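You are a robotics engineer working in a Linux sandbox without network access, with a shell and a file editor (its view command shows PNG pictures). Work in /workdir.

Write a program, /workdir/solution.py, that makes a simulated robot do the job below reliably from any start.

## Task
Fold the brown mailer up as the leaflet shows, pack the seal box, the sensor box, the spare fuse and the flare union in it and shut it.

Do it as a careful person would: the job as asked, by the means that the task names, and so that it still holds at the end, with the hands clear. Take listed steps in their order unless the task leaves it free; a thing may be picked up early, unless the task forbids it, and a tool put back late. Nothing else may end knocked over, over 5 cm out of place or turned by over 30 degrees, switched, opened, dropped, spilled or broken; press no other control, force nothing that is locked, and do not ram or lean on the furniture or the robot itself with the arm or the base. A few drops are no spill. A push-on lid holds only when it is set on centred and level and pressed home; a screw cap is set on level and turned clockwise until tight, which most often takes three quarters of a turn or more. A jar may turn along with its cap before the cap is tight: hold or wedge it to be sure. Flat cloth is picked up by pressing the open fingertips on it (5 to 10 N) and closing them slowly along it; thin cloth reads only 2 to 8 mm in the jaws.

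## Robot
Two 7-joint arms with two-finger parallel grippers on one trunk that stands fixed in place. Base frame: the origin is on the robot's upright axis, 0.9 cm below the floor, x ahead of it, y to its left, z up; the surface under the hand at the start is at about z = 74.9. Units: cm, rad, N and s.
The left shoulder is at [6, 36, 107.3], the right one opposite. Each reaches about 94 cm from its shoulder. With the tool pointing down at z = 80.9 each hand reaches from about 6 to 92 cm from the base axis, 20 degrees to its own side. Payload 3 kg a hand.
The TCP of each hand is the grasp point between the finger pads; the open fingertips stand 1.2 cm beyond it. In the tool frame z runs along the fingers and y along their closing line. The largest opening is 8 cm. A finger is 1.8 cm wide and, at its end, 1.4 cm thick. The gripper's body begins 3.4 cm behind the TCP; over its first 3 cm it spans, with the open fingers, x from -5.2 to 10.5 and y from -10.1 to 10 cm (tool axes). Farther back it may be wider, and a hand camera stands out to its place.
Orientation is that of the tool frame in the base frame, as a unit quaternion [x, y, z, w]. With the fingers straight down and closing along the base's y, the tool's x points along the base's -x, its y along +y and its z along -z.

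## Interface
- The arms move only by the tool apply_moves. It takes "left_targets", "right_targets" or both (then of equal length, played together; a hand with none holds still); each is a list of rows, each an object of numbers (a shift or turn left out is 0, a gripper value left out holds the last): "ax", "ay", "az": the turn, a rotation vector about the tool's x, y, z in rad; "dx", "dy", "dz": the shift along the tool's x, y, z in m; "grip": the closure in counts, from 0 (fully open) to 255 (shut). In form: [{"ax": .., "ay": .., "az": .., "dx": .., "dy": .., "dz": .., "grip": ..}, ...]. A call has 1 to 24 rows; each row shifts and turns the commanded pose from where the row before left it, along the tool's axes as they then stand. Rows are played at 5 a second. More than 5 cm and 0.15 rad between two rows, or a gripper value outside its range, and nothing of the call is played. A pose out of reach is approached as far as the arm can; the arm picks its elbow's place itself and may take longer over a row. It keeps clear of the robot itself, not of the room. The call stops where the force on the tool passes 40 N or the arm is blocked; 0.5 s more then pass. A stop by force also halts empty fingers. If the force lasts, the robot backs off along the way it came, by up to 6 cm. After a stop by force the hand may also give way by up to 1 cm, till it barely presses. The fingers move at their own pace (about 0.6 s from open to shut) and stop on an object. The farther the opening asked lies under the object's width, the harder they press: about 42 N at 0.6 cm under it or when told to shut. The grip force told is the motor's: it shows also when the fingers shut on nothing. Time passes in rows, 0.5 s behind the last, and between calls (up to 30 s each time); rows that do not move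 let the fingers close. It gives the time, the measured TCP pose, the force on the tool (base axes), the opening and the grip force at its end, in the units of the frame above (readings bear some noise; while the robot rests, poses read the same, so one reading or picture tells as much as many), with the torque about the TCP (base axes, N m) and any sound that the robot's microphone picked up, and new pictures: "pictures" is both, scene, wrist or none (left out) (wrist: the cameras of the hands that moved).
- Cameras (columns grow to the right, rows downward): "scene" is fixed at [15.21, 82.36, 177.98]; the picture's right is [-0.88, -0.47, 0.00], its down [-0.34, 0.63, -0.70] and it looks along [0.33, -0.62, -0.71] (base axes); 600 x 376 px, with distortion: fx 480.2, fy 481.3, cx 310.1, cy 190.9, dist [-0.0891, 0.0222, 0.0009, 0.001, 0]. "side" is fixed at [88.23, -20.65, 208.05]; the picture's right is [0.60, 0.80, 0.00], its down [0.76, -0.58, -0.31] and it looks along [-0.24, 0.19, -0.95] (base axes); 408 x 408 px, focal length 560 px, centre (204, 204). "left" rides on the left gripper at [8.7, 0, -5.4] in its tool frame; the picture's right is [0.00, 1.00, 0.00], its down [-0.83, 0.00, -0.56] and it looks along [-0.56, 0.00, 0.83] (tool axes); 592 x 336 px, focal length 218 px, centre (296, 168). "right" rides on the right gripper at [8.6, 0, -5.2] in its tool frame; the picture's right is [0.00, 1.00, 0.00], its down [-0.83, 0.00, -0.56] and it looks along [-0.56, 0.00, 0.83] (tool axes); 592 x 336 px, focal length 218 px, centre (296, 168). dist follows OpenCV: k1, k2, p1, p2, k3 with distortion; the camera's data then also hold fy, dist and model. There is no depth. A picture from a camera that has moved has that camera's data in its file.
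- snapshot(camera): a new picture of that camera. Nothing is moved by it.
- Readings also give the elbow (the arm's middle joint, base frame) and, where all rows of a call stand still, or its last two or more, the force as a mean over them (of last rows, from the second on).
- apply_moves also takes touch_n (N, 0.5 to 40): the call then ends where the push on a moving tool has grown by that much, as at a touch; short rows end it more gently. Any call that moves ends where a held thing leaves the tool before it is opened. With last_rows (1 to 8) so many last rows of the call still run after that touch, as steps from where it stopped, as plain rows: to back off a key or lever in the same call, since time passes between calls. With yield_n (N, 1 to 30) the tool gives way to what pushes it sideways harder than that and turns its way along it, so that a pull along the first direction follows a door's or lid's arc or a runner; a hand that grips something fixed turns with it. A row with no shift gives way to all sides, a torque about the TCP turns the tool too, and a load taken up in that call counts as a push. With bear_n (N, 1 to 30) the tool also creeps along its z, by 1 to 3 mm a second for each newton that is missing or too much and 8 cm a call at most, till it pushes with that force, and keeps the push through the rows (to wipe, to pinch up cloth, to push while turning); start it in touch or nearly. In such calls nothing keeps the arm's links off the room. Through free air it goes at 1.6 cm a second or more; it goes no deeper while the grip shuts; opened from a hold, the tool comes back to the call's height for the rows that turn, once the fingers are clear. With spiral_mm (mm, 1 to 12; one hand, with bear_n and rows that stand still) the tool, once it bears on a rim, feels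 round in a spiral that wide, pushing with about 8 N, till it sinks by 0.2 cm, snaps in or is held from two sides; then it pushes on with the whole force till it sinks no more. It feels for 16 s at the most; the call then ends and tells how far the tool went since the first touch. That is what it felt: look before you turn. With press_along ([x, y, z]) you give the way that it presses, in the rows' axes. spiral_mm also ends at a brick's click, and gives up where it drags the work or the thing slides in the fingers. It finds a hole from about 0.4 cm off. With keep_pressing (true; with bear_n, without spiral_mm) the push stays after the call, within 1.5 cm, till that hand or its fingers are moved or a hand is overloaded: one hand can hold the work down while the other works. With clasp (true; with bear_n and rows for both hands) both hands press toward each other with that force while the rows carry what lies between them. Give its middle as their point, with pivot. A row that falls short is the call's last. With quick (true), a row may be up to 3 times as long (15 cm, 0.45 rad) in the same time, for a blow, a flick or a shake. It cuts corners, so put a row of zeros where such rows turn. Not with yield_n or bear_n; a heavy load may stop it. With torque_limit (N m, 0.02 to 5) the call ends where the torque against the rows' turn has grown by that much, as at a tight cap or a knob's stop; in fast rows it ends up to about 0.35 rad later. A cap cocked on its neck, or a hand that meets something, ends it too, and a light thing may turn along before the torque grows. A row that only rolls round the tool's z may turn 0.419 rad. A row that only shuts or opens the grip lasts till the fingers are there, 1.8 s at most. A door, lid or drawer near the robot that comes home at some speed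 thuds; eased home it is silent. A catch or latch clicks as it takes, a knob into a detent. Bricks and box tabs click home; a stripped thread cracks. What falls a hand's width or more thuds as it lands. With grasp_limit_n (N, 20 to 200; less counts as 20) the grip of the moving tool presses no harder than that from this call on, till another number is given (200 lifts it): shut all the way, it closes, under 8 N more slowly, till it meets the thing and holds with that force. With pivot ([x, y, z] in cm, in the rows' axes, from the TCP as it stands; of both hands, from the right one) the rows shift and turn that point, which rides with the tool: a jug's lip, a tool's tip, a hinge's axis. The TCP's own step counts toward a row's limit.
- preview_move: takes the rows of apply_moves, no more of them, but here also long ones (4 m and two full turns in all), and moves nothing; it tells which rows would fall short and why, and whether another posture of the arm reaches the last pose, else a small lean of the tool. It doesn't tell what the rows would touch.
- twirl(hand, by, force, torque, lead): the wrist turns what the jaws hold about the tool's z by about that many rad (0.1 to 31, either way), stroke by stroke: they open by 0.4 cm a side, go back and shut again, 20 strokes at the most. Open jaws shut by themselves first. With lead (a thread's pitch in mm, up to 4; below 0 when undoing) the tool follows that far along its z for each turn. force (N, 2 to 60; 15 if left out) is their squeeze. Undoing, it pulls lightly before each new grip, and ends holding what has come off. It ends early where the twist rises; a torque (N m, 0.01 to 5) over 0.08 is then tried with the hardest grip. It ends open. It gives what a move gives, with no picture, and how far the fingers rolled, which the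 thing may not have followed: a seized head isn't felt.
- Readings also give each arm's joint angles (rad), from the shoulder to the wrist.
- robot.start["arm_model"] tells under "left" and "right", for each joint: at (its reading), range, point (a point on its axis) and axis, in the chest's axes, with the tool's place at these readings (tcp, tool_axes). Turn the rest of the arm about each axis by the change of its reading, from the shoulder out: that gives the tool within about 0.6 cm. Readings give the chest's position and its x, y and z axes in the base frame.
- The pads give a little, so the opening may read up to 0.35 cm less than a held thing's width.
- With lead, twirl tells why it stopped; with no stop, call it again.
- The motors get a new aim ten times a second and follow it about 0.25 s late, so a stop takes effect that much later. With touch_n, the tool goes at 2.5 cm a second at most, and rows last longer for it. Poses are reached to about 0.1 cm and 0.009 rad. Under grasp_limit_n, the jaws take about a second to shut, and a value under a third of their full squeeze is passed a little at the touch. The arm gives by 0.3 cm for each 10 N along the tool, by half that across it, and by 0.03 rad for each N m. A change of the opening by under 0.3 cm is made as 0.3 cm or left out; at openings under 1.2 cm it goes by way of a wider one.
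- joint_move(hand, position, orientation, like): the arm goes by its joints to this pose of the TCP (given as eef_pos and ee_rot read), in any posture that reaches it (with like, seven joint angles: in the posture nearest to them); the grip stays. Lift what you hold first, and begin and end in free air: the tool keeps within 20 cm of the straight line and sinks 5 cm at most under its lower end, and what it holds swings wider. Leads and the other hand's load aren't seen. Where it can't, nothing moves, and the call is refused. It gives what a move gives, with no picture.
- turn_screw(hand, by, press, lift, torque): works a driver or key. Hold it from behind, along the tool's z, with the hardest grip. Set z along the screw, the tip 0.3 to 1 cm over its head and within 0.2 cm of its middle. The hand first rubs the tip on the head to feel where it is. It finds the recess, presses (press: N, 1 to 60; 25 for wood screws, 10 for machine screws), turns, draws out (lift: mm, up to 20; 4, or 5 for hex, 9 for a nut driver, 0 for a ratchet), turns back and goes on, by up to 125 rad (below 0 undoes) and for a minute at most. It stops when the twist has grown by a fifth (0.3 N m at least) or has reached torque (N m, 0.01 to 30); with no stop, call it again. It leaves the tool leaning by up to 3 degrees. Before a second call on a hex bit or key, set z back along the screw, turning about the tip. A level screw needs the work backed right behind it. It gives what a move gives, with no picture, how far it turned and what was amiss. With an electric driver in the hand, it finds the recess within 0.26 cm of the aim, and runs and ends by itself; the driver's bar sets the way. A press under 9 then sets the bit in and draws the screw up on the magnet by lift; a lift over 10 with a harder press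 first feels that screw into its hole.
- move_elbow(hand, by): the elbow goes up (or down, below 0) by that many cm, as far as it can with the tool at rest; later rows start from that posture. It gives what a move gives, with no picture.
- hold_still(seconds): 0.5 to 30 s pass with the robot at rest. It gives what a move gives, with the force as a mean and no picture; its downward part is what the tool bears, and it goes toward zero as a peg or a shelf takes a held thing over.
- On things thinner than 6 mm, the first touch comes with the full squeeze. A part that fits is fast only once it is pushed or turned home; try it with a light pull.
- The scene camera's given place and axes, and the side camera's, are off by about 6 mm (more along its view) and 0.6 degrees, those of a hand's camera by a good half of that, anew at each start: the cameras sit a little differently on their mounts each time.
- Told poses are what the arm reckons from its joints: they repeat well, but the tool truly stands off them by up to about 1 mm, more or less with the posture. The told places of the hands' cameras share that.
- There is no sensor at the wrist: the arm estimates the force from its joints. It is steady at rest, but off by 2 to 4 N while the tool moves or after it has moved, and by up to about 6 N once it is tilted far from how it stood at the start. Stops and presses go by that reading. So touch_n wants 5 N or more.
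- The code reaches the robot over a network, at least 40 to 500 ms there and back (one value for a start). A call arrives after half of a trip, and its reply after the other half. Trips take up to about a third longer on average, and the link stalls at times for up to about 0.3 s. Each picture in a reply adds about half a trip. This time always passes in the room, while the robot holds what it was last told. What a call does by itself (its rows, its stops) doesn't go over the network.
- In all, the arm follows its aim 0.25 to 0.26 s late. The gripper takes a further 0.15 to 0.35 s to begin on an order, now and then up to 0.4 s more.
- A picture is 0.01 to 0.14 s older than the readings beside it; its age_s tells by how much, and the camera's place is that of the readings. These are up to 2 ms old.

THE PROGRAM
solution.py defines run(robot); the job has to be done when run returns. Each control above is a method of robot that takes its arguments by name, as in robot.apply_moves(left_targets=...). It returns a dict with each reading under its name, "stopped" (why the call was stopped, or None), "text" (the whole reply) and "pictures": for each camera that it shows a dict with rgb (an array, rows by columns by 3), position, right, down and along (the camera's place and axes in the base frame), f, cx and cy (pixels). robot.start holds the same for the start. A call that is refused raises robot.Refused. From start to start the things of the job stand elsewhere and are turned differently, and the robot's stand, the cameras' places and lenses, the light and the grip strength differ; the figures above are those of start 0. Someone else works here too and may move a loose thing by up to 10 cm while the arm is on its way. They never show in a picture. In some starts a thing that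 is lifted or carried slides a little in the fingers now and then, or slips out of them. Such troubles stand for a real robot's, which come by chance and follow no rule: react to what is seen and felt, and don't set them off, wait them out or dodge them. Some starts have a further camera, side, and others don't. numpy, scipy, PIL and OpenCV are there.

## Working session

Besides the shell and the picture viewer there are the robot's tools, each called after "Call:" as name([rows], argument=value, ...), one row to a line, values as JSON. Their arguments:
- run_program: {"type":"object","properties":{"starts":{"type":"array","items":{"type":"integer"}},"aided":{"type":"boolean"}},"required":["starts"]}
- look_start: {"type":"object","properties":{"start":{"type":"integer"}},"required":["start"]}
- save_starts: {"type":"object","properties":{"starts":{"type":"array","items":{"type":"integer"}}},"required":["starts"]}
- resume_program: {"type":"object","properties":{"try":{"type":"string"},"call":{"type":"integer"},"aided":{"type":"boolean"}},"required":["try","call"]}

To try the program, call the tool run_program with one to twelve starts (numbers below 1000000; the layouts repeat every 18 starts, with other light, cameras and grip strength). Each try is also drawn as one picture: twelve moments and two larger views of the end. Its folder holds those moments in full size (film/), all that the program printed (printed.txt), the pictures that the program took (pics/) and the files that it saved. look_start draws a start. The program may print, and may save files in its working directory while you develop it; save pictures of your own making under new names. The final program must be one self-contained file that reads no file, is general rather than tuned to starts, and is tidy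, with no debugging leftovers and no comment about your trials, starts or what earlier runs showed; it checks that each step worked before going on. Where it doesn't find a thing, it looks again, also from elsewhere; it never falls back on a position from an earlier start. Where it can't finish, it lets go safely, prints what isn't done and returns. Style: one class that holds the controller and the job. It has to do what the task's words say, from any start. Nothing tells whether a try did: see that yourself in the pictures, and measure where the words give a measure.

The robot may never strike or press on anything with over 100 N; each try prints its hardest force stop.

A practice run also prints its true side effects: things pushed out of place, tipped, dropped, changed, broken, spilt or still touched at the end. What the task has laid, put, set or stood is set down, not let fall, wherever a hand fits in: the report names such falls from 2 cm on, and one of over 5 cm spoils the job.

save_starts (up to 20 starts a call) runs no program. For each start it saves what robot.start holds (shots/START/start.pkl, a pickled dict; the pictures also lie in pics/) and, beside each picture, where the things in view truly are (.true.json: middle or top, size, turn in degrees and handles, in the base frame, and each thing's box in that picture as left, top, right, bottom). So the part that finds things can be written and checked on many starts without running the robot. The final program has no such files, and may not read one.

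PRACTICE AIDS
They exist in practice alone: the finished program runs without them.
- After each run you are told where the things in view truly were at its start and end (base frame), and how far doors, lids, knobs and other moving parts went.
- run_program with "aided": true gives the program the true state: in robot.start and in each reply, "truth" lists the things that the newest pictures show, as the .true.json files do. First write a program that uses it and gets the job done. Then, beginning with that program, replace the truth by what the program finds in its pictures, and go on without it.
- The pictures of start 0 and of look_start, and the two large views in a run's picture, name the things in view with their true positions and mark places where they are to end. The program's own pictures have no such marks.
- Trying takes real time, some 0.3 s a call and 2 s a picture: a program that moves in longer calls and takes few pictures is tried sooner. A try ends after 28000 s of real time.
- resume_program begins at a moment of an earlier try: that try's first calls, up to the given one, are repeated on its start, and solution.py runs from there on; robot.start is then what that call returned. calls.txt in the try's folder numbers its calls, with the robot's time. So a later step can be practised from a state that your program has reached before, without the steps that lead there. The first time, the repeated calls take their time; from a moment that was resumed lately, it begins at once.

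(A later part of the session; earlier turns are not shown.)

```bash
cd /workdir && cat src/d_vision.py src/e_scene.py
```

```text
    # ---------------------------------------------------------------- pictures

    def hand_solids(self, hand):
        """Convex pieces, a little oversize, that cover a hand and its forearm."""
        position, axes = self.pose(hand)
        inner = self.gap(hand) / 2 - 0.6
        finger = np.vstack([cuboid((-1.5, 1.5), (inner, inner + 2.7), (1.9,)),
                            cuboid((-1.7, 1.7), (inner, inner + 4.2), (-2.4, -4))])
        pieces = [finger, finger * (1, -1, 1), cuboid((-5.5, 3), (-11, 11), (-3, -12)),
                  cuboid((2, 11.3), (-2.4, 2.4), (-4.2, -11)), cuboid((-7, 7), (-7, 7), (-11, -30))]
        return [position + piece @ axes.T for piece in pieces]

    @staticmethod
    def cut_at_lens(view, solid):
        """The piece of a convex solid that lies in front of the camera."""
        depth = (solid - view['origin']) @ view['axes'][:, 2] - 2
        cuts = [solid[a] + (solid[b] - solid[a]) * depth[a] / (depth[a] - depth[b])
                for a in np.flatnonzero(depth > 0) for b in np.flatnonzero(depth <= 0)]
        return np.array([*solid[depth > 0], *cuts])

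    def make_view(self, hand, picture):
        """A hand camera's picture as log chroma, with a mask of what the hands leave visible."""
        light = np.log(cv2.GaussianBlur(np.asarray(picture['rgb'], np.float32), (0, 0), 0.7) + 6)
        red, green, blue = cv2.split(light)
        view = dict(hand=hand, origin=vec(*picture['position']), focal=picture['f'],
                    axes=np.array([picture[key] for key in ('right', 'down', 'along')]).T,
                    centre=vec(picture['cx'], picture['cy']) - 0.5, light=light.mean(axis=2))
        hidden = self.hand_solids(hand)[:2] + self.hand_solids(OTHER[hand])
        hidden = [self.cut_at_lens(view, solid) for solid in hidden]
        view['clear'] = ~self.paint(view, [self.project(view, solid) for solid in hidden if len(solid)])
        chroma = np.dstack([red - blue, green - (red + blue) / 2])
        if hand not in self.tints:
            work_area = self.paint(view, [self.project(view, WORK_AREA)])
            self.tints[hand] = self.learn_tints(chroma[view['clear'] & work_area])
        table, card = self.tints[hand]
        chroma -= table
        chroma[..., 1] -= np.maximum(chroma[..., 0], 0) * card[1] / card[0]
        view['chroma'] = chroma
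        view['card'] = chroma[..., 0] - CARD_CHROMA
        view['votes'] = np.sign(view['card']) * view['clear']
        return view

    @staticmethod
    def learn_tints(chroma):
        """The chroma of the table, and of the card against it, among pixels of the work area."""
        greys = np.round(chroma[chroma[:, 0] < 0.25] / 0.03)
        tints, counts = np.unique(greys, axis=0, return_counts=True)
        table = np.median(chroma[np.linalg.norm(chroma - 0.03 * tints[counts.argmax()], axis=1) < 0.05], axis=0)
        browns = (chroma - table)[abs(chroma[:, 0] - table[0] - 0.52) < 0.17]
        return table, np.median(np.vstack([browns, (0.5, 0.04)]), axis=0)

    def camera(self, view, state=None):
        """The camera's place and axes, corrected by the calibration of its mount."""
        mount = vec(*((state or self.state)[view['hand'], i] for i in range(6)))
        return view['origin'] + view['axes'] @ mount[:3], view['axes'] @ rot(np.radians(mount[3:]))

    def project(self, view, points, state=None):
        origin, axes = self.camera(view, state)
        local = (points - origin) @ axes
        return view['centre'] + view['focal'] * local[..., :2] / np.maximum(local[..., 2:], 1.0)

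    def unproject(self, view, pixels, height):
        """Where the rays of these pixels pass the given height over the table."""
        origin, axes = self.camera(view)
        rays = np.c_[(pixels - view['centre']) / view['focal'], np.ones(len(pixels))] @ axes.T
        return origin + rays * (self.state['z'] + height - origin[2]) / np.minimum(rays[:, 2:], -1e-3)

    @staticmethod
    def paint(view, solids):
        mask = np.zeros(view['light'].shape, np.uint8)
        for pixels in solids:
            cv2.fillConvexPoly(mask, cv2.convexHull(np.round(pixels * 4).astype(np.int32)), 1, shift=2)
        return mask.view(bool)

    @staticmethod
    def sample(image, pixels):
        return cv2.remap(image.astype(np.float32), pixels.astype(np.float32), None, cv2.INTER_LINEAR)

    # ---------------------------------------------------------------- tracking the mailer

    @staticmethod
    def corners(state):
        """The corners of all panels in the base frame."""
        placed = {}
        for name, (parent, point, axis, _) in PANELS.items():
            if parent is None:
                axes, origin = np.eye(3), vec(0, 0, CARD / 2)
                point, axis = vec(0, WALL_Y, 0), vec(-1, 0, 0)
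            else:
                axes, origin = placed[parent]
            folded = axes @ rot(axis * np.radians(state[name]))
            placed[name] = folded, origin + (axes - folded) @ point
        local = np.vstack([PANELS[name][3] @ axes.T + origin for name, (axes, origin) in placed.items()])
        return state['scale'] * local @ rz(state['yaw']).T + (state['x'], state['y'], state['z'])

    def silhouette(self, view, pixels):
        return self.paint(view, np.split(pixels, PANEL_ENDS[1:-1]))

    def choose(self, views, options):
        """Of these (change of state, cost), adopt the one whose silhouette covers the card best."""
        def merit(option):
            corners = self.corners({**self.state, **option[0]})
            return sum(view['votes'][self.silhouette(view, self.project(view, corners))].sum()
                       for view in views) - option[1]
        self.state.update(max(options, key=merit)[0])

    def match_outline(self, view, reach):
        """Pair points on the model's silhouette with the nearest card edge within reach pixels.

        Gives the points as weights on the corners, their outward normals, the edge pixels and
        the number of points that were tried.
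        """
        corners = self.corners(self.state)
        pixels = self.project(view, corners)
        weights, normals = [], []
        for first, last in zip(PANEL_ENDS, PANEL_ENDS[1:]):
            hull = first + cv2.convexHull(pixels[first:last].astype(np.float32), returnPoints=False)[:, 0]
            for a, b in zip(hull, np.roll(hull, -1)):
                run = pixels[b] - pixels[a]
                count = min(int(np.linalg.norm(run) / 4), 40)
                along = np.zeros((count, len(corners)))
                along[:, b] = (np.arange(count) + 0.5) / max(count, 1)
                along[:, a] = 1 - along[:, b]
                weights.append(along)
                normals += [vec(run[1], -run[0]) / max(np.linalg.norm(run), 1)] * count
        weights, normals = np.vstack(weights), np.array(normals)
        points = self.project(view, weights @ corners)
        steps = np.arange(-reach - 1, reach + 2)
        lines = points[:, None] + steps[:, None] * normals[:, None]
        beyond = self.sample(self.silhouette(view, pixels), (points + 2.5 * normals)[:, None])[:, 0]
        clear = self.sample(view['clear'], lines) > 0.99
        tried = (beyond < 0.2) & clear[:, reach - 1:reach + 4].all(axis=1)
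        card = self.sample(view['card'], lines)
        falls = (card[:, :-1] > 0) & (card[:, 1:] <= 0) & clear[:, :-1] & clear[:, 1:]
        offsets = np.where(falls, steps[:-1] - card[:, :-1] / np.minimum(np.diff(card), -1e-6), np.inf)
        offset = offsets[np.arange(len(points)), abs(offsets).argmin(axis=1)]
        found = tried & (abs(offset) <= reach)
        edges = points[found] + offset[found, None] * normals[found]
        return weights[found], normals[found], edges, tried.sum()

    def refine(self, views, spread):
        """Fit the state entries named in spread (name: prior deviation) to the card's outline.

        Gives the share of the model's outline that then lies on an edge.
        """
        names, sigma = list(spread), vec(*spread.values())
        prior, change = vec(*(self.state[name] for name in names)), np.zeros(len(names))

        def misses(trial):
            state = {**self.state, **dict(zip(names, prior + sigma * trial))}
            corners = self.corners(state)
            return np.concatenate([
                ((self.project(view, weights @ corners, state) - edges) * normals).sum(axis=1)
                + state[view['hand'], 'blur'] for view, (weights, normals, edges, _) in zip(views, matches)])

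        for reach in (18, 14, 10, 7, 5, 4, 3, 3):
            matches = [self.match_outline(view, reach) for view in views]
            miss = misses(change)
            slopes = np.array([misses(change + step) - miss for step in 0.01 * np.eye(len(names))]) / 0.01
            trust = 0.5 / (1 + (miss / (0.25 * reach)) ** 2)
            change -= np.linalg.solve(slopes * trust @ slopes.T + np.eye(len(names)),
                                      slopes * trust @ miss + change)
            self.state.update(zip(names, prior + sigma * change))
        return (abs(misses(change)) < 1.5).sum() / max(sum(match[3] for match in matches), 1)

    # ---------------------------------------------------------------- table and parts

    def map_table(self, views):
        """Find the table top and its front edge; gives the middle of the card on it, or None."""
        grid = np.stack(np.meshgrid(np.arange(15, 110, 0.5), np.arange(-90, 90, 0.5), self.state['z'],
                                    indexing='ij'), axis=-1)[:, :, 0]
        seen = bare = card = 0
        for view in views:
            pixels = self.project(view, grid)
            plain = np.linalg.norm(cv2.blur(view['chroma'], (3, 3)), axis=2) < 0.065
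            bright = view['light'] > np.percentile(view['light'], 75) - 0.45
            seen += self.sample(view['clear'], pixels)
            bare += self.sample(view['clear'] & plain & bright, pixels)
            card += self.sample(view['votes'] > 0, pixels)
        bare = self.large_patches(bare > 0.45 * seen, 0.2)
        front = grid[bare.argmax(axis=0), np.arange(grid.shape[1])][bare.any(axis=0)]
        if len(front) < 120:
            return None
        lines = [np.polyfit(pair[:, 1], pair[:, 0], 1) for pair in np.stack([front[:-80], front[80:]], 1)]
        near = max((abs(np.polyval(line, front[:, 1]) - front[:, 0]) < 0.8 for line in lines), key=np.sum)
        slope, ahead = np.polyfit(front[near, 1], front[near, 0], 1)
        self.table_yaw = -90 - np.degrees(np.arctan(slope))
        self.table_origin = vec(ahead - 0.25, 0, 0)
        self.table_outline = cv2.convexHull(grid[bare][:, :2].astype(np.float32))
        card = self.large_patches((card > 0.6 * seen) & (abs(self.on_table(grid)[..., 1] - 21) < 27), 0.7)
        return grid[card].mean(axis=0) if card.sum() > 2000 else None

    @staticmethod
    def large_patches(mask, share):
        mask = cv2.morphologyEx(mask.astype(np.uint8), cv2.MORPH_OPEN, np.ones((5, 5), np.uint8))
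        _, labels, stats, _ = cv2.connectedComponentsWithStats(mask)
        areas = stats[:, cv2.CC_STAT_AREA] * (np.arange(len(stats)) > 0)
        return (areas > share * areas.max())[labels]

    def on_table(self, point):
        """A point as (along the front edge to the right, in from it, over the top)."""
        return (point - self.table_origin - vec(0, 0, self.state['z'])) @ rz(self.table_yaw)

    def from_table(self, along, inward, height=0.0):
        return self.table_origin + rz(self.table_yaw) @ vec(along, inward, self.state['z'] + height)

    def table_margin(self, point):
        return cv2.pointPolygonTest(self.table_outline, (point[0], point[1]), True)

    def fit_part(self, name, view, hull):
        """The cuboid lying on the table whose silhouette fits this outline, and its misfit."""
        size = PARTS[name]['size']
        rays = np.array(cos_sin(np.arange(0, 360, 15)))
        extent = (hull @ rays).max(axis=0) + 0.3
        flat = self.unproject(view, hull, size[2] / 2)
        (x, y), _, yaw = cv2.minAreaRect(flat[:, :2].astype(np.float32))
        pixel = np.linalg.norm(flat.mean(axis=0) - view['origin']) / view['focal']
        block = cuboid((-0.5, 0.5), (-0.5, 0.5), (0, 1))
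        block[::2, 0] *= PARTS[name]['foot']

        def misses(guess):
            solid = block * (*guess[3:], size[2]) @ rz(guess[2]).T + (*guess[:2], self.state['z'])
            return np.r_[((self.project(view, solid) @ rays).max(axis=0) - extent) * pixel,
                         0.5 * (guess[3:] - size[:2])]

        fit = min((least_squares(misses, [x, y, yaw + turn, *size[:2]], method='lm', max_nfev=80)
                   for turn in (0, 90)), key=lambda result: result.cost)
        return dict(at=vec(*fit.x[:2], self.state['z']), yaw=fit.x[2], length=fit.x[3], width=fit.x[4],
                    doubt=np.sqrt(fit.cost) + 0.5 * abs(fit.x[3:] - size[:2]).sum() + 4 * pixel)

    @staticmethod
    def filled(mask):
        mask = cv2.dilate(mask, None, iterations=2)
        for contour in cv2.findContours(mask, cv2.RETR_EXTERNAL, cv2.CHAIN_APPROX_SIMPLE)[0]:
            if cv2.arcLength(contour, True) < 500:
                cv2.fillConvexPoly(mask, cv2.convexHull(contour), 255)
        return mask

    def part_mask(self, name, view):
        """The pixels of a part's tint.  The pale fuse may glare, and looks like the boxes' labels."""
        mask = cv2.inRange(view['chroma'], *PARTS[name]['tint'])
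        if name != 'spare fuse':
            return mask
        glare = view['light'] - cv2.medianBlur((40 * view['light']).astype(np.uint8), 61) / 40 > 0.25
        mask[glare & (np.linalg.norm(view['chroma'], axis=2) < 0.2)] = 255
        for box in ('seal box', 'sensor box'):
            mask &= ~self.filled(self.part_mask(box, view))
        mask = cv2.morphologyEx(cv2.medianBlur(mask, 3), cv2.MORPH_CLOSE, np.ones((3, 3), np.uint8))
        return cv2.morphologyEx(mask, cv2.MORPH_OPEN, np.ones((5, 5), np.uint8))

    def may_be_part(self, name, view, hull):
        """Whether a blob has a part's size and lies in full view, on the table or in the box."""
        flat = self.unproject(view, hull, 1.0)
        middle = flat.mean(axis=0)
        if (not 5 < cv2.contourArea(flat[:, :2].astype(np.float32)) < 70
                or self.table_margin(middle) < 1 or self.on_table(middle)[1] > 50):
            return False
        rim = np.linspace(hull, np.roll(hull, 1, axis=0), 4, endpoint=False).reshape(1, -1, 2)
        outward = rim - hull.mean(axis=0)
        ring = rim + 6 * outward / np.linalg.norm(outward, axis=2, keepdims=True)
        core = rim - outward * np.linspace(0.3, 1, 5)[:, None, None]
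        ground = (np.linalg.norm(self.sample(view['chroma'], ring), axis=2) < 0.065) | (
            self.sample(view['card'], ring) > 0)
        return ((ground.mean() > 0.45 or self.is_in_box(middle))
                and self.sample(view['clear'], ring).min() > 0.5
                and self.sample(view['light'], core).std() > PARTS[name]['contrast'])

    def spot_part(self, name, views):
        """The most plausible sighting of a part in these views, or None."""
        sightings = []
        for view in views:
            for contour in cv2.findContours(self.part_mask(name, view), cv2.RETR_LIST, cv2.CHAIN_APPROX_SIMPLE)[0]:
                hull = cv2.convexHull(contour)[:, 0].astype(np.float32)
                if cv2.contourArea(contour, oriented=True) < -25 and self.may_be_part(name, view, hull):
                    sightings.append(self.fit_part(name, view, hull))
        return min((s for s in sightings if s['doubt'] < 3.5), key=lambda s: s['doubt'], default=None)
```

```bash
cd /workdir && cat src/f_survey.py src/g_parts.py
```

```text
    # ---------------------------------------------------------------- looking

    def look(self, *hands):
        return [self.make_view(hand, self.robot.snapshot(camera=hand)['pictures'][hand])
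                for hand in hands]

    def look_from(self, x, y, height, tilt=25):
        """Both hands' views from mirrored places over the table."""
        self.move({hand: [(vec(x, -y * SIDE[hand], self.state['z'] + height), ry(tilt) @ down(180), 0.5)]
                   for hand in HANDS})
        return self.look(*HANDS)

    def search_pose(self, views):
        """Try a coarse and then a fine grid of poses around the mailer's last known one."""
        for shift, turn, count in ((3, 15, 4), (1.2, 5, 2)):
            steps, state = range(-count, count + 1), self.state
            self.choose(views, [
                (dict(x=state['x'] + i * shift, y=state['y'] + j * shift, yaw=state['yaw'] + k * turn), 0)
                for i, j, k in itertools.product(steps, repeat=3)])

    def locate(self, views, creases=()):
        """Update the mailer's pose and these creases; gives the share of its outline that fits."""
        creases = [name for name in PANELS if name in creases and not self.is_locked(name)]
        heights = np.maximum.reduceat(self.corners(self.state)[:, 2], PANEL_ENDS[:-1]) - self.state['z']
        spread = {name: 2.0 for name, height in zip(PANELS, heights) if height > 1 and not self.is_locked(name)}
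        spread.update(dict.fromkeys(creases, 8.0), x=2.0, y=2.0, yaw=5.0)
        expected, results = self.state, []
        for moved in (False, True):
            self.state = dict(expected)
            if moved:
                self.search_pose(views)
            for name in creases:
                angles = range(0 if name == 'base' else -50, 92 if name == 'lid' else 131, 6)
                self.choose(views, [({name: angle}, 3 * abs(angle - expected[name]))
                                    for angle in (self.state[name], *angles)])
                self.refine(views, spread)
            results.append((self.refine(views, spread), self.state))
            if results[-1][0] > 0.75:
                break
        fit, self.state = max(results, key=lambda result: result[0])
        return fit

    def is_locked(self, name):
        side, _, panel = name.partition(' ')
        return side in self.locked and panel != 'wing' or name in ('front', 'back') and bool(self.locked)

    def inspect(self, *creases):
        """Find the mailer and these creases from the free hands' lookouts, else from further back."""
        hands = [hand for hand in HANDS if hand not in self.exits]
        self.withdraw(*hands)
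        expected, views = dict(self.state), self.look(*hands)
        if self.locate(views, creases) < 0.6:
            self.move({hand: [(self.aim[hand][0] + vec(-8, 4 * SIDE[hand], 5), None, None)] for hand in hands})
            self.state, views = expected, views + self.look(*hands)
            if self.locate(views, creases) < 0.4:
                self.state = expected
                raise RuntimeError('the mailer does not look as it should')
        return views

    def confirm(self):
        """See from where the hands are that the mailer has not been moved meanwhile."""
        expected, base, views = dict(self.state), self.corners(self.state)[:8], self.look(*HANDS)
        fit = self.refine(views, dict(x=1.0, y=1.0, yaw=3.0))
        shift, self.state = abs(self.corners(self.state)[:8] - base).max(), expected
        if fit < 0.3 or shift > 0.8:
            raise RuntimeError('the mailer is not where it was')
        return views

    def feel_table(self):
        """Press both hands lightly on the flat blank; gives the table's height."""
        spots = self.drag_spots(self.from_mailer(BLANK_MIDDLE), self.state['yaw'])

        def tips(height):
            return {hand: [self.way(spot + (0, 0, height), axes, gap=0.5)] for hand, (spot, axes) in spots.items()}

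        self.move(tips(4))
        self.confirm()
        self.move(tips(1), step=1)
        for depth in (0.3, 0.6, 0.9):
            self.move(tips(-depth), step=0.2)
            if all(self.pose(hand)[0][2] - self.aim[hand][0][2] > 0.15 for hand in HANDS):
                break
        else:
            raise RuntimeError('the table was not felt where it was seen')
        height = np.mean([self.pose(hand)[0][2] for hand in HANDS]) - TIP[2] - CARD
        self.move(tips(6))
        return height

    def survey(self):
        """Find the table and the flat blank, and calibrate the hand cameras on the blank."""
        self.state.update(dict.fromkeys(MOUNT_SPREAD, 0.0), scale=1.0)
        views = self.look_from(48, 22, 37.5) + self.look_from(66, 30, 34.5)
        middle = self.map_table(views)
        if middle is None:
            views += self.look_from(56, 16, 42, tilt=32)
            middle = self.map_table(views)
        if middle is None:
            raise RuntimeError('no flat mailer is in view')
        self.choose(views, [(dict(zip('xy', middle - rz(yaw) @ BLANK_MIDDLE), yaw=yaw), 0)
                            for yaw in range(-180, 180, 6)])
        pose = dict(x=3.0, y=3.0, yaw=8.0)
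        self.refine(views, dict(pose, z=1.0))
        middle = np.minimum(self.from_mailer(BLANK_MIDDLE), (68, np.inf, np.inf))
        self.move({hand: [(middle + vec(-3, -17 * side, 22), down(-110 * side), 8)]
                   for hand, side in SIDE.items()})
        views += self.look(*HANDS)
        if self.refine(views, {**pose, **MOUNT_SPREAD, 'z': 1.0}) < 0.8:
            raise RuntimeError('the views of the mailer disagree')
        self.state['z'] = self.feel_table()
        self.refine(views, {**pose, **MOUNT_SPREAD, 'z': 0.03, 'scale': 0.003})
        self.map_table(views[:4])
        self.note_parts(views)
        self.calibrated = True

    def note_parts(self, views):
        """Keep each part's best sighting, or a newer one that shows it a little way off."""
        for name in PARTS:
            new, old = name not in self.packed and self.spot_part(name, views), self.parts.get(name)
            if new and (not old or new['doubt'] < old['doubt'] or 2 < np.linalg.norm(new['at'] - old['at']) < 14):
                self.parts[name] = new

    def search_part(self, name):
        """Look for a part from one place after another."""
        self.parts.pop(name, None)
        self.withdraw(*HANDS)
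        for x, y in ((58, 24), (70, 15), (66, 42), (46, 44), (44, 18)):
            self.note_parts(self.look_from(x, y, 32))
            if name in self.parts:
                return
        raise RuntimeError(f'the {name} was not found')

    # ---------------------------------------------------------------- handling the parts

    def bench(self):
        """Where the mailer stands, square to the robot, once its front and back walls are up."""
        ends = self.table_outline[..., 1]
        return vec(max(55, self.table_origin[0] + 8.5), (ends.min() + ends.max()) / 12, self.state['z'])

    def edge_place(self, inward):
        """A point so far in from the table's front edge, ahead and not too near the left shoulder."""
        along = 10 * np.tan(np.radians(self.table_yaw + 90)) + max(0, 39 - self.table_origin[0])
        return self.from_table(along, inward)

    def edge_pose(self):
        """The place and yaw at which the blank's front wall overhangs the table."""
        return self.edge_place(4.7), self.table_yaw + EDGE_SKEW

    def work_zones(self):
        """Convex outlines of what the mailer and the hands have yet to sweep close over the table."""
        zones = [self.bench() + cuboid((-8, 40), (-27, 27), (0,)),
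                 self.bench() + cuboid((1, 3), (-37, 37), (0,))]
        if self.state['back'] < 60:
            circle = self.edge_place(TURNING_PLACE) + [rz(angle) @ (25.5, 0, 0) for angle in range(0, 360, 20)]
            edge = self.edge_place(7) + cuboid((-23, 23), (-7, 7), (0,)) @ rz(self.table_yaw).T
            zones.append(np.vstack([circle, edge, self.corners(self.state)]))
        return [cv2.convexHull(zone[:, :2].astype(np.float32)) for zone in zones]

    @staticmethod
    def distance_from(zones, point):
        return -max(cv2.pointPolygonTest(zone, (point[0], point[1]), True) for zone in zones)

    def parts_in_the_way(self):
        zones = self.work_zones()
        return [name for name in PARTS
                if name not in self.parts or self.distance_from(zones, self.parts[name]['at']) < 4.5]

    def parking_place(self, name, hand):
        """A free place on the hand's side of the table, outside the work zones."""
        zones, handy = self.work_zones(), vec(55, -38 * SIDE[hand], self.state['z'])
        others = [part['at'] for other, part in self.parts.items() if other != name]

        def crowding(place):
            return max(0, 6 - self.table_margin(place), 6.5 - self.distance_from(zones, place),
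                       *(10.5 - np.linalg.norm(place - other) for other in others))

        best = min((self.from_table(along * SIDE[hand], inward)
                    for along in range(20, 70) for inward in range(6, 36, 2)),
                   key=lambda place: 20 * crowding(place) + np.linalg.norm(place - handy)
                   + 0.3 * np.linalg.norm(place - self.parts[name]['at']))
        if crowding(best) > 1.5:
            raise RuntimeError(f'there is no free place for the {name}')
        return best

    @staticmethod
    def grasp_way(place, heading, pitch, height, gap=None):
        """Fingertips at a height over a place, the tool leaning by pitch toward its heading."""
        axes = rz(heading) @ ry(pitch) @ down(0)
        return place + vec(0, 0, height) - axes @ TIP, axes, gap

    def plan_grasp(self, name):
        """The hand, heading and pitch with which a part is reached, the plainest first."""
        part, plans = self.parts[name], []
        near = 'left' if part['at'][1] > 0 else 'right'
        facing = 180 + wrap(part['yaw'], 180)
        for skew, pitch, hand, flip in itertools.product(
                (0, 22, -22), (GRASP_PITCH, 22, -15, -35), (near, OTHER[near]), (0, 180)):
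            if part['at'][1] * SIDE[hand] > 8:
                continue
            heading = facing + flip + skew
            ease, _ = self.best_posture(hand, self.approach_ways(part['at'], heading, pitch))
            plans.append((ease, hand, heading, pitch))
            if ease > 0.35:
                break
        if max(plans)[0] < 0:
            raise RuntimeError(f'the {name} is out of reach')
        return max(plans)[1:]

    def approach_ways(self, place, heading, pitch):
        position, axes, _ = self.grasp_way(place, heading, pitch, 0.5)
        return [(position - 11 * axes[:, 2], axes, 8), (position, axes, None)]

    def room_for_fingers(self, name, heading):
        """The place along a part and the opening that keep the fingers off the other parts."""
        part, options = self.parts[name], []
        for shift, spare in itertools.product((0, 1.3, -1.3), (2.6, 1.2)):
            place = part['at'] + rz(part['yaw']) @ (shift, 0, 0)
            gap = min(part['width'] + spare + 0.05 * abs(wrap(heading - part['yaw'], 180)), 8)
            fingers = place + cuboid((-1.2, 1.2), (-gap / 2 - 1.5, gap / 2 + 1.5), (0,)) @ rz(heading).T
            room = [(abs((fingers - other['at']) @ rz(other['yaw']))[:, :2]
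                     - (max(other['length'], 6.2) / 2, other['width'] / 2)).max(axis=1).min()
                    for other in self.parts.values() if other is not part]
            options.append((min([0.5, *room]), place, gap))
        return max(options, key=lambda option: option[0])[1:]

    def pick(self, name, hand, heading, pitch, onward):
        """Take a close look at a part, grip it across its width and lift it off the table."""
        before = self.parts.pop(name)
        approach = self.approach_ways(before['at'], heading, pitch)
        self.prepare(hand, approach + onward)
        self.go(hand, approach[0])
        self.note_parts(self.look(hand))
        part = self.parts.get(name)
        if (part is None or np.linalg.norm(part['at'] - before['at']) > 3
                or abs(wrap(part['yaw'] - before['yaw'], 180)) > 25):
            self.go(hand, self.lifted(hand, 12))
            raise RuntimeError(f'the {name} is not where it was')
        heading += wrap(part['yaw'] - before['yaw'], 180)
        place, gap = self.room_for_fingers(name, heading)
        height = self.grip_height(name, pitch)
        self.go(hand, self.grasp_way(place, heading, pitch, 3.4, gap), step=2.5)
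        if not self.go(hand, self.grasp_way(place, heading, pitch, height), step=0.5, touch_n=12):
            raise RuntimeError(f'the fingers met something beside the {name}')
        self.grip(hand, 0, rows=3, grasp_limit_n=20)
        del self.parts[name]
        self.go(hand, self.lifted(hand, CARRY_HEIGHT), step=1, loaded=True)
        self.check_held(name, hand)

    @staticmethod
    def grip_height(name, pitch):
        return PACKING[name][1] if pitch == GRASP_PITCH else 0.8

    def check_held(self, name, hand):
        if not 1.0 < self.gap(hand) < PARTS[name]['size'][1] + 1.8:
            raise RuntimeError(f'the {name} is not in the fingers')

    def park(self, name):
        """Move a part out of the way, to lie so that it is easily taken again."""
        hand, heading, pitch = self.plan_grasp(name)
        place = self.parking_place(name, hand)
        facing = 180 if pitch > 0 else heading
        height = self.grip_height(name, pitch)
        over, laid = (self.grasp_way(place, facing, pitch, height + up) for up in (CARRY_HEIGHT, 0.05))
        self.pick(name, hand, heading, pitch, [over, laid])
        self.go(hand, over, step=3, loaded=True)
        self.check_held(name, hand)
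        self.go(hand, laid, step=0.5, touch_n=12)
        self.grip(hand, self.gap(hand) + 1.5)
        self.go(hand, over, self.approach_ways(place, facing, pitch)[0], step=2.5)
        self.note_parts(self.look(hand))

    def clear_a_part(self):
        name = self.parts_in_the_way()[0]
        for unseen in PARTS:
            if unseen not in self.parts:
                self.search_part(unseen)
        self.withdraw(*HANDS)
        if name in self.parts_in_the_way():
            self.park(name)

    def free_span(self):
        """The widest range of the mailer's x that the packed parts and the lid's wings leave free."""
        taken = sorted([(-10, -7.45), *self.packed.values(), (7.45, 10)])
        return max(((left[1] + 0.25, right[0] - 0.25) for left, right in zip(taken, taken[1:])), key=np.diff)

    def carry_ways(self, name):
        """Waypoints low over the table to beside the box, well round its open lid."""
        x, y, _ = self.in_mailer(self.parts[name]['at'])
        route = [(26, y), (26, -1), (17, -1)] if y > 0 else [(17, -1)]
        return [self.way((*point, PACKING[name][1] + CARRY_HEIGHT), PACKING_AXES, side=np.sign(x))
                for point in route]

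    def packing_ways(self, name, side, width):
        """Waypoints up over a side wall, to over a part's place in the box and down there.

        Toward an end of the box the hand rolls inward, so that its body dips between the walls.
        The last part is held high, since the fingers have to stay over its neighbours.
        """
        end, height = PACKING[name]
        low, high = self.free_span()
        middle = {-1: low + width / 2, 0: (low + high) / 2, 1: high - width / 2}[end]
        roll = ry(-15 * end)
        lower_edge = vec(middle - end * width / 2, 0.4, CARD + 0.05 if end else 2.45 - height)
        tips = lower_edge + roll @ (end * width / 2, 0, height)
        return [self.way((15 * side, -1, 8.6), PACKING_AXES), self.way((*tips[:2], 8.6), roll @ PACKING_AXES),
                self.way(tips, roll @ PACKING_AXES)]

    def make_room(self, name):
        """Slide the box aside if a part lies too near it for the width of a hand."""
        place, part = self.bench(), self.parts[name]['at']
        hand = 'left' if self.in_mailer(part)[0] > 0 else 'right'
        place[1] += np.clip(part[1] - 26 * SIDE[hand] - place[1], -18, 18)
        if abs(self.in_mailer(part)[0]) < 23 and abs(self.in_mailer(place)[0]) > 2:
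            self.hold_front(hand, 1.3, place, -90)
            self.release(hand)
            self.inspect()

    def pack(self, name, hand, heading):
        """Bring a part to the box, find the box anew and lay the part in it, from front to back."""
        carry, side = self.carry_ways(name), np.sign(self.in_mailer(self.parts[name]['at'])[0])
        self.pick(name, hand, heading, GRASP_PITCH, carry + self.packing_ways(name, side, self.parts[name]['width']))
        self.go(hand, *carry, step=3, loaded=True)
        self.exits[hand] = [self.lifted(hand, 0.2 - CARRY_HEIGHT), (None, None, 6), self.lifted(hand, 12)]
        self.inspect()
        self.check_held(name, hand)
        del self.exits[hand]
        *over, laid = self.packing_ways(name, side, self.gap(hand) + 0.2)
        self.go(hand, *over, step=3, loaded=True)
        self.check_held(name, hand)
        self.go(hand, laid, step=0.5, touch_n=12)
        self.grip(hand, self.gap(hand) + 0.8, rows=3)
        self.go(hand, (self.aim[hand][0] - 2.5 * laid[1][:, 2], None, None), step=1)
        self.go(hand, self.lifted(hand, 7))
        self.look_into_box(hand)

    def pack_a_part(self):
        """Take the next step with the next part: find it, make it easy to take, or pack it."""
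        name = next(name for name in PACKING if name not in self.packed)
        if name not in self.parts:
            self.look_into_box('right')
            if name not in self.packed:
                self.search_part(name)
            return
        self.make_room(name)
        hand, heading, pitch = self.plan_grasp(name)
        if pitch == GRASP_PITCH and abs(wrap(heading - self.parts[name]['yaw'], 180)) < 1:
            self.pack(name, hand, heading)
        else:
            self.park(name)

    def look_into_box(self, hand):
        """Note which parts lie on the floor of the box, and how far each reaches left and right."""
        self.go(hand, self.way((0, -0.5, 15), down(-90), gap=8))
        views, self.packed = self.confirm(), {}
        for name in PARTS:
            part = self.spot_part(name, views)
            if part and self.is_in_box(part['at']):
                size = vec(part['length'], max(part['width'], 2.2), 0) / 2
                xs = self.in_mailer(part['at'] + cuboid(*zip(-size, size)) @ rz(part['yaw']).T)[:, 0]
                self.packed[name] = xs.min(), xs.max()
                self.parts.pop(name, None)

    def is_in_box(self, point):
        return (abs(self.in_mailer(point))[:2] < (9, 5.5)).all()
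```

```bash
cd /workdir && cat dev/sum.py dev/rl.py build.py; cd dev && python sum.py 043 136 137 151
```

```text
"""condensed view of run logs: sum.py RUN [starts]"""
import sys,glob,re
for d in sorted(glob.glob(f'/workdir/runs/{sys.argv[1]}*')):
    if sys.argv[2:] and d.split('start')[1] not in sys.argv[2:]: continue
    try: L=open(d+'/log.txt').read().splitlines()
    except OSError: continue
    print('#####',d[14:],L[-1]); cf=[]; F=[]; res=[]; last=None; step=''
    for l in L:
        w=l.split()
        if w[2]=='confirm': cf.append((float(w[3]),float(w[4]),w[0]))
        elif w[2]=='==':
            if last and 'fold the' in step:
                n=step.split('fold the ')[1].replace(' crease',''); k={'front':'fw','back':'bw','tuck':'tf','left wing':'llw','right wing':'rlw'}.get(n) or ''.join(x[0] for x in n.split())
                res+=re.findall(rf' ({k}=\S+)',last)
            step=l
        elif w[2]=='fit':
            last=l; e=[abs(float(x)) for x in w[6:10]] if 'err' in w else [0]*4
            bad=[m[0] for m in re.finditer(r'\w+=(-?\d+)/(-?\d+)',l) if abs(int(m[1])-int(m[2]))>6]
            if float(w[3])<.75 or (max(e[:2])>.3 and 'B=' not in l) or e[3]>1.3 or bad: print(' '.join(w[:12]),*bad)
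        elif w[2]=='!!': print(l[:220].replace('RuntimeError: ','').replace('(the readings are from after the stop); the commanded pose is now the measured one','').replace(', approached as far as the arm can',''))
        elif 'Fmax' in w:
            i=w.index('Fmax'); f=max(int(w[i+1]),int(w[i+2]))
            if f>(8 if w[2] in('pick','pack','park') else 27) and w[2]!='roll_side': F.append(f'{w[2]}:{f}')
    print('  ',*res,'| end',*(last or '').split()[12:],'| F',*F,'| confirm',min(cf,default=0),max(cf,key=lambda c:c[1],default=0))
"""replay helpers for a run folder"""
import glob,pickle,sys,json,copy
exec(''.join(open(f).read() for f in sorted(glob.glob('/workdir/src/*.py'))))
np.set_printoptions(precision=2,suppress=True,linewidth=220)
class R0:
    start=pickle.load(open('/workdir/shots/0/start.pkl','rb'))
def load(r):
    d=f'/workdir/runs/{r}'; return d,pickle.load(open(d+'/log.pkl','rb'))
def job(lk):
    j=MailerJob(R0); j.__dict__.update({k:copy.deepcopy(v) for k,v in lk.items() if k in j.__dict__ and k!='reading'}); j.reading=lk['reading']; return j
def pic(d,lk):
    fs=sorted(glob.glob(f"{d}/pics/*_{lk['hand']}.json")); i=[l['n'] for l in lk['all'] if l['hand']==lk['hand']].index(lk['n'])
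    c=[f for f in fs if np.allclose(json.load(open(f))['position'],lk['pos'],atol=.011)]
    f=min(c,key=lambda f:abs(fs.index(f)-i-.6)); p=json.load(open(f)); p['rgb']=cv2.imread(f[:-4]+'png')[...,::-1]; p['file']=f[:-4]+'png'; return p
def look(r,n):
    d,L=load(r); lk=min(L['looks'],key=lambda l:abs(l['n']-n)); lk['all']=L['looks']; j=job(lk); p=pic(d,lk); v=j.make_view(lk['hand'],p); v['rgb']=p['rgb']; v['file']=p['file']; v['truth']=lk['truth']; return j,v
def calls(r,a,b,hands=HANDS):
    d,L=load(r)
    for n,name,rep,notes,aim,stack,*more in L['calls']:
        if a<=n<=b and 'left_eef_pos' in rep:
            j=job(max((l for l in L['looks'] if l['n']<=n),key=lambda l:l['n'],default=L['looks'][0]))
            if more: j.state=more[0]['state']
            print(n,name[:5],stack[-1:],*[f"| {j.in_mailer(vec(*rep[h+'_eef_pos']))} d{((vec(*rep[h+'_eef_pos'])-aim[h][0])@rz(j.state['yaw']))} F{(vec(*rep[h+'_wrist_force'])@rz(j.state['yaw'])).round()} g{rep[h+'_finger_gap']}" for h in hands],*[x[:60] for x in notes])
def overlay(j,v):
    im=np.ascontiguousarray(v['rgb'][...,::-1]); px=j.project(v,j.corners(j.state))
    for q in np.split(px,PANEL_ENDS[1:-1]): cv2.polylines(im,[cv2.convexHull(q.round().astype(np.int32))],True,(0,255,0),1)
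    return im
TN={'front':'front wall','back':'back wall','lid':'lid','tuck':'tuck flap'}
for _h in HANDS: TN.update({f'{_h} {a}':f'{_h} {b}' for a,b in (('front ear','front ear'),('back ear','back ear'),('wing','lid wing'),('wall','outer wall'),('top','wall top'),('liner','inner wall'))})
def set_truth(j,T):
    m=T['brown mailer']; j.state.update(x=m['centre'][0],y=m['centre'][1],yaw=m['yaw']); miss=[]
    for n,t in TN.items():
        if 'brown mailer '+t in T: j.state[n]=T['brown mailer '+t]['now']
        else: miss.append(n)
    return miss
"""build.py [final | last=N] [resume=RUN:STEP] [look=1]"""
import sys,glob,pickle,base64
a=dict(x.split('=') for x in sys.argv[1:] if '=' in x)
src=''.join(open(f).read() for f in sorted(glob.glob('/workdir/src/*.py')))
if 'final' not in sys.argv:
    res=None
    if 'resume' in a:
        r,k=a['resume'].split(':'); n,t,d=pickle.load(open(glob.glob(f'/workdir/runs/{r}*/log.pkl')[0] if '_' not in r else f'/workdir/runs/{r}/log.pkl','rb'))['marks'][int(k)]
        res=base64.b64encode(pickle.dumps((int(k),n,d))); print('resume at call',n,'time',t)
    src+=open('/workdir/dev/wrap.py').read()+f"LAST={a.get('last',99)}\nDEBUG_LOOK={a.get('look',0)}\nRESUME={res!r}\n"
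compile(src,'solution.py','exec'); open('/workdir/solution.py','w').write(src); print(len(src.splitlines()),'lines')
##### 043_start136 430 t873 real 1412 cpu 18
   bw=31 fw=93/94 bw=92 rbe=89 rfe=91/90 lbe=89 lfe=90/88 llw=94 rlw=94 tf=55/52 | end l=81 tf=92 llw=90/96 rlw=90/95 | F | confirm (0.67, 0.1, '72') (0.87, 0.19, '286')
##### 043_start137 417 t882 real 1397 cpu 17
206 t431 fit 1.00 (54.9,2.0,-90.5) err 0.02 -0.05 -0.01 -0.5 tilt 0 rwt=90/82 riw=90/97
215 t468 fit 0.98 (55.0,2.0,-90.5) err -0.02 -0.04 -0.01 -0.5 tilt 0 rwt=90/82 riw=90/97
216 t468 fit 0.98 (55.0,2.0,-90.5) err -0.00 -0.04 -0.01 -0.5 tilt 0 rwt=90/82 riw=90/97
223 t500 fit 0.99 (54.9,2.0,-90.5) err -0.10 0.05 -0.01 -0.5 tilt 0 rwt=90/82 riw=90/97
224 t500 fit 0.99 (54.9,2.1,-90.5) err -0.10 0.06 -0.01 -0.5 tilt 0 rwt=90/82 riw=90/97
242 t544 fit 1.00 (55.0,2.0,-90.3) err 0.00 0.02 -0.01 -0.3 tilt 0 rwt=90/82 riw=90/97
243 t544 fit 0.97 (55.0,2.0,-90.2) err 0.00 -0.02 -0.01 -0.2 tilt 0 rwt=90/82 riw=90/97
249 t558 fit 0.99 (55.0,2.0,-90.3) err -0.03 -0.04 -0.01 -0.3 tilt 0 rwt=90/82 riw=90/97
254 t566 fit 0.98 (55.0,1.9,-90.4) err 0.02 -0.06 -0.01 -0.4 tilt 0 rwt=90/82
263 t582 fit 1.00 (55.0,2.0,-90.2) err 0.01 -0.05 -0.01 -0.2 tilt 0 rwt=90/82 riw=90/97
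274 t598 fit 0.98 (55.0,1.9,-90.3) err 0.01 -0.07 -0.01 -0.3 tilt 0 rwt=90/82
294 t627 fit 0.98 (55.0,1.9,-90.5) err -0.02 -0.05 -0.01 -0.5 tilt 0 rwt=90/82
314 t658 fit 0.96 (55.0,1.9,-90.5) err -0.00 -0.07 -0.01 -0.5 tilt 0 rwt=90/82
323 t673 fit 0.98 (55.0,1.9,-90.1) err -0.05 -0.08 -0.01 -0.1 tilt 0 rwt=90/82 riw=90/97
334 t687 fit 0.96 (55.0,2.0,-90.5) err 0.00 -0.05 -0.01 -0.5 tilt 0 rwt=90/82
336 t687 fit 0.96 (55.0,1.9,-90.5) err 0.01 -0.06 -0.01 -0.5 tilt 0 rwt=90/82
344 t701 fit 0.99 (54.9,2.0,-90.2) err -0.10 -0.05 -0.01 -0.2 tilt 0 rwt=90/82 riw=90/97
353 t727 fit 0.98 (55.1,1.9,-90.2) err 0.12 -0.08 -0.01 -0.2 tilt 0 rwt=90/82 riw=90/97
354 t727 fit 1.00 (55.1,1.9,-90.2) err 0.11 -0.07 -0.01 -0.2 tilt 0 rwt=90/82 riw=90/97
365 t747 fit 0.95 (55.0,1.9,-90.8) err 0.04 -0.08 -0.01 -0.8 tilt 0 rwt=90/82 riw=90/97
374 t773 fit 0.97 (55.0,1.9,-90.6) err -0.08 -0.11 -0.01 -0.6 tilt 0 rwt=90/82 riw=90/97
379 t782 fit 0.98 (55.0,1.9,-90.5) err -0.07 -0.05 -0.01 -0.5 tilt 0 rwt=90/82
398 t832 fit 0.96 (55.2,2.0,-90.5) err 0.03 0.07 -0.01 -0.5 tilt 0 tf=59/52
414 t874 fit 0.97 (55.4,1.8,-90.3) err 0.01 -0.12 -0.01 -0.3 tilt 0 llw=90/97 rwt=90/82 riw=90/97
   bw=30 fw=95 bw=91 rbe=90 rfe=91/89 lbe=89 lfe=91/89 llw=93 rlw=94 tf=54/52 | end l=82 tf=92 llw=90/97 rlw=90/96 rwt=90/82 riw=90/97 | F | confirm (0.58, 0.16, '57') (0.67, 0.19, '104')
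##### 043_start151 445 t847 real 1373 cpu 18
303 t599 !! stopped in row 6 (left hand): the held thing left the tool; the commanded pose is now the measured one ['pack_a_part:963', 'pack:938']
   bw=30 fw=93/94 bw=94 rbe=89 rfe=91/90 lbe=89 lfe=91/89 llw=99 rlw=95 tf=55/53 | end l=83 tf=92 llw=90/96 rlw=90/96 | F raise_front:30 | confirm (0.65, 0.15, '70') (0.81, 0.21, '272')
```

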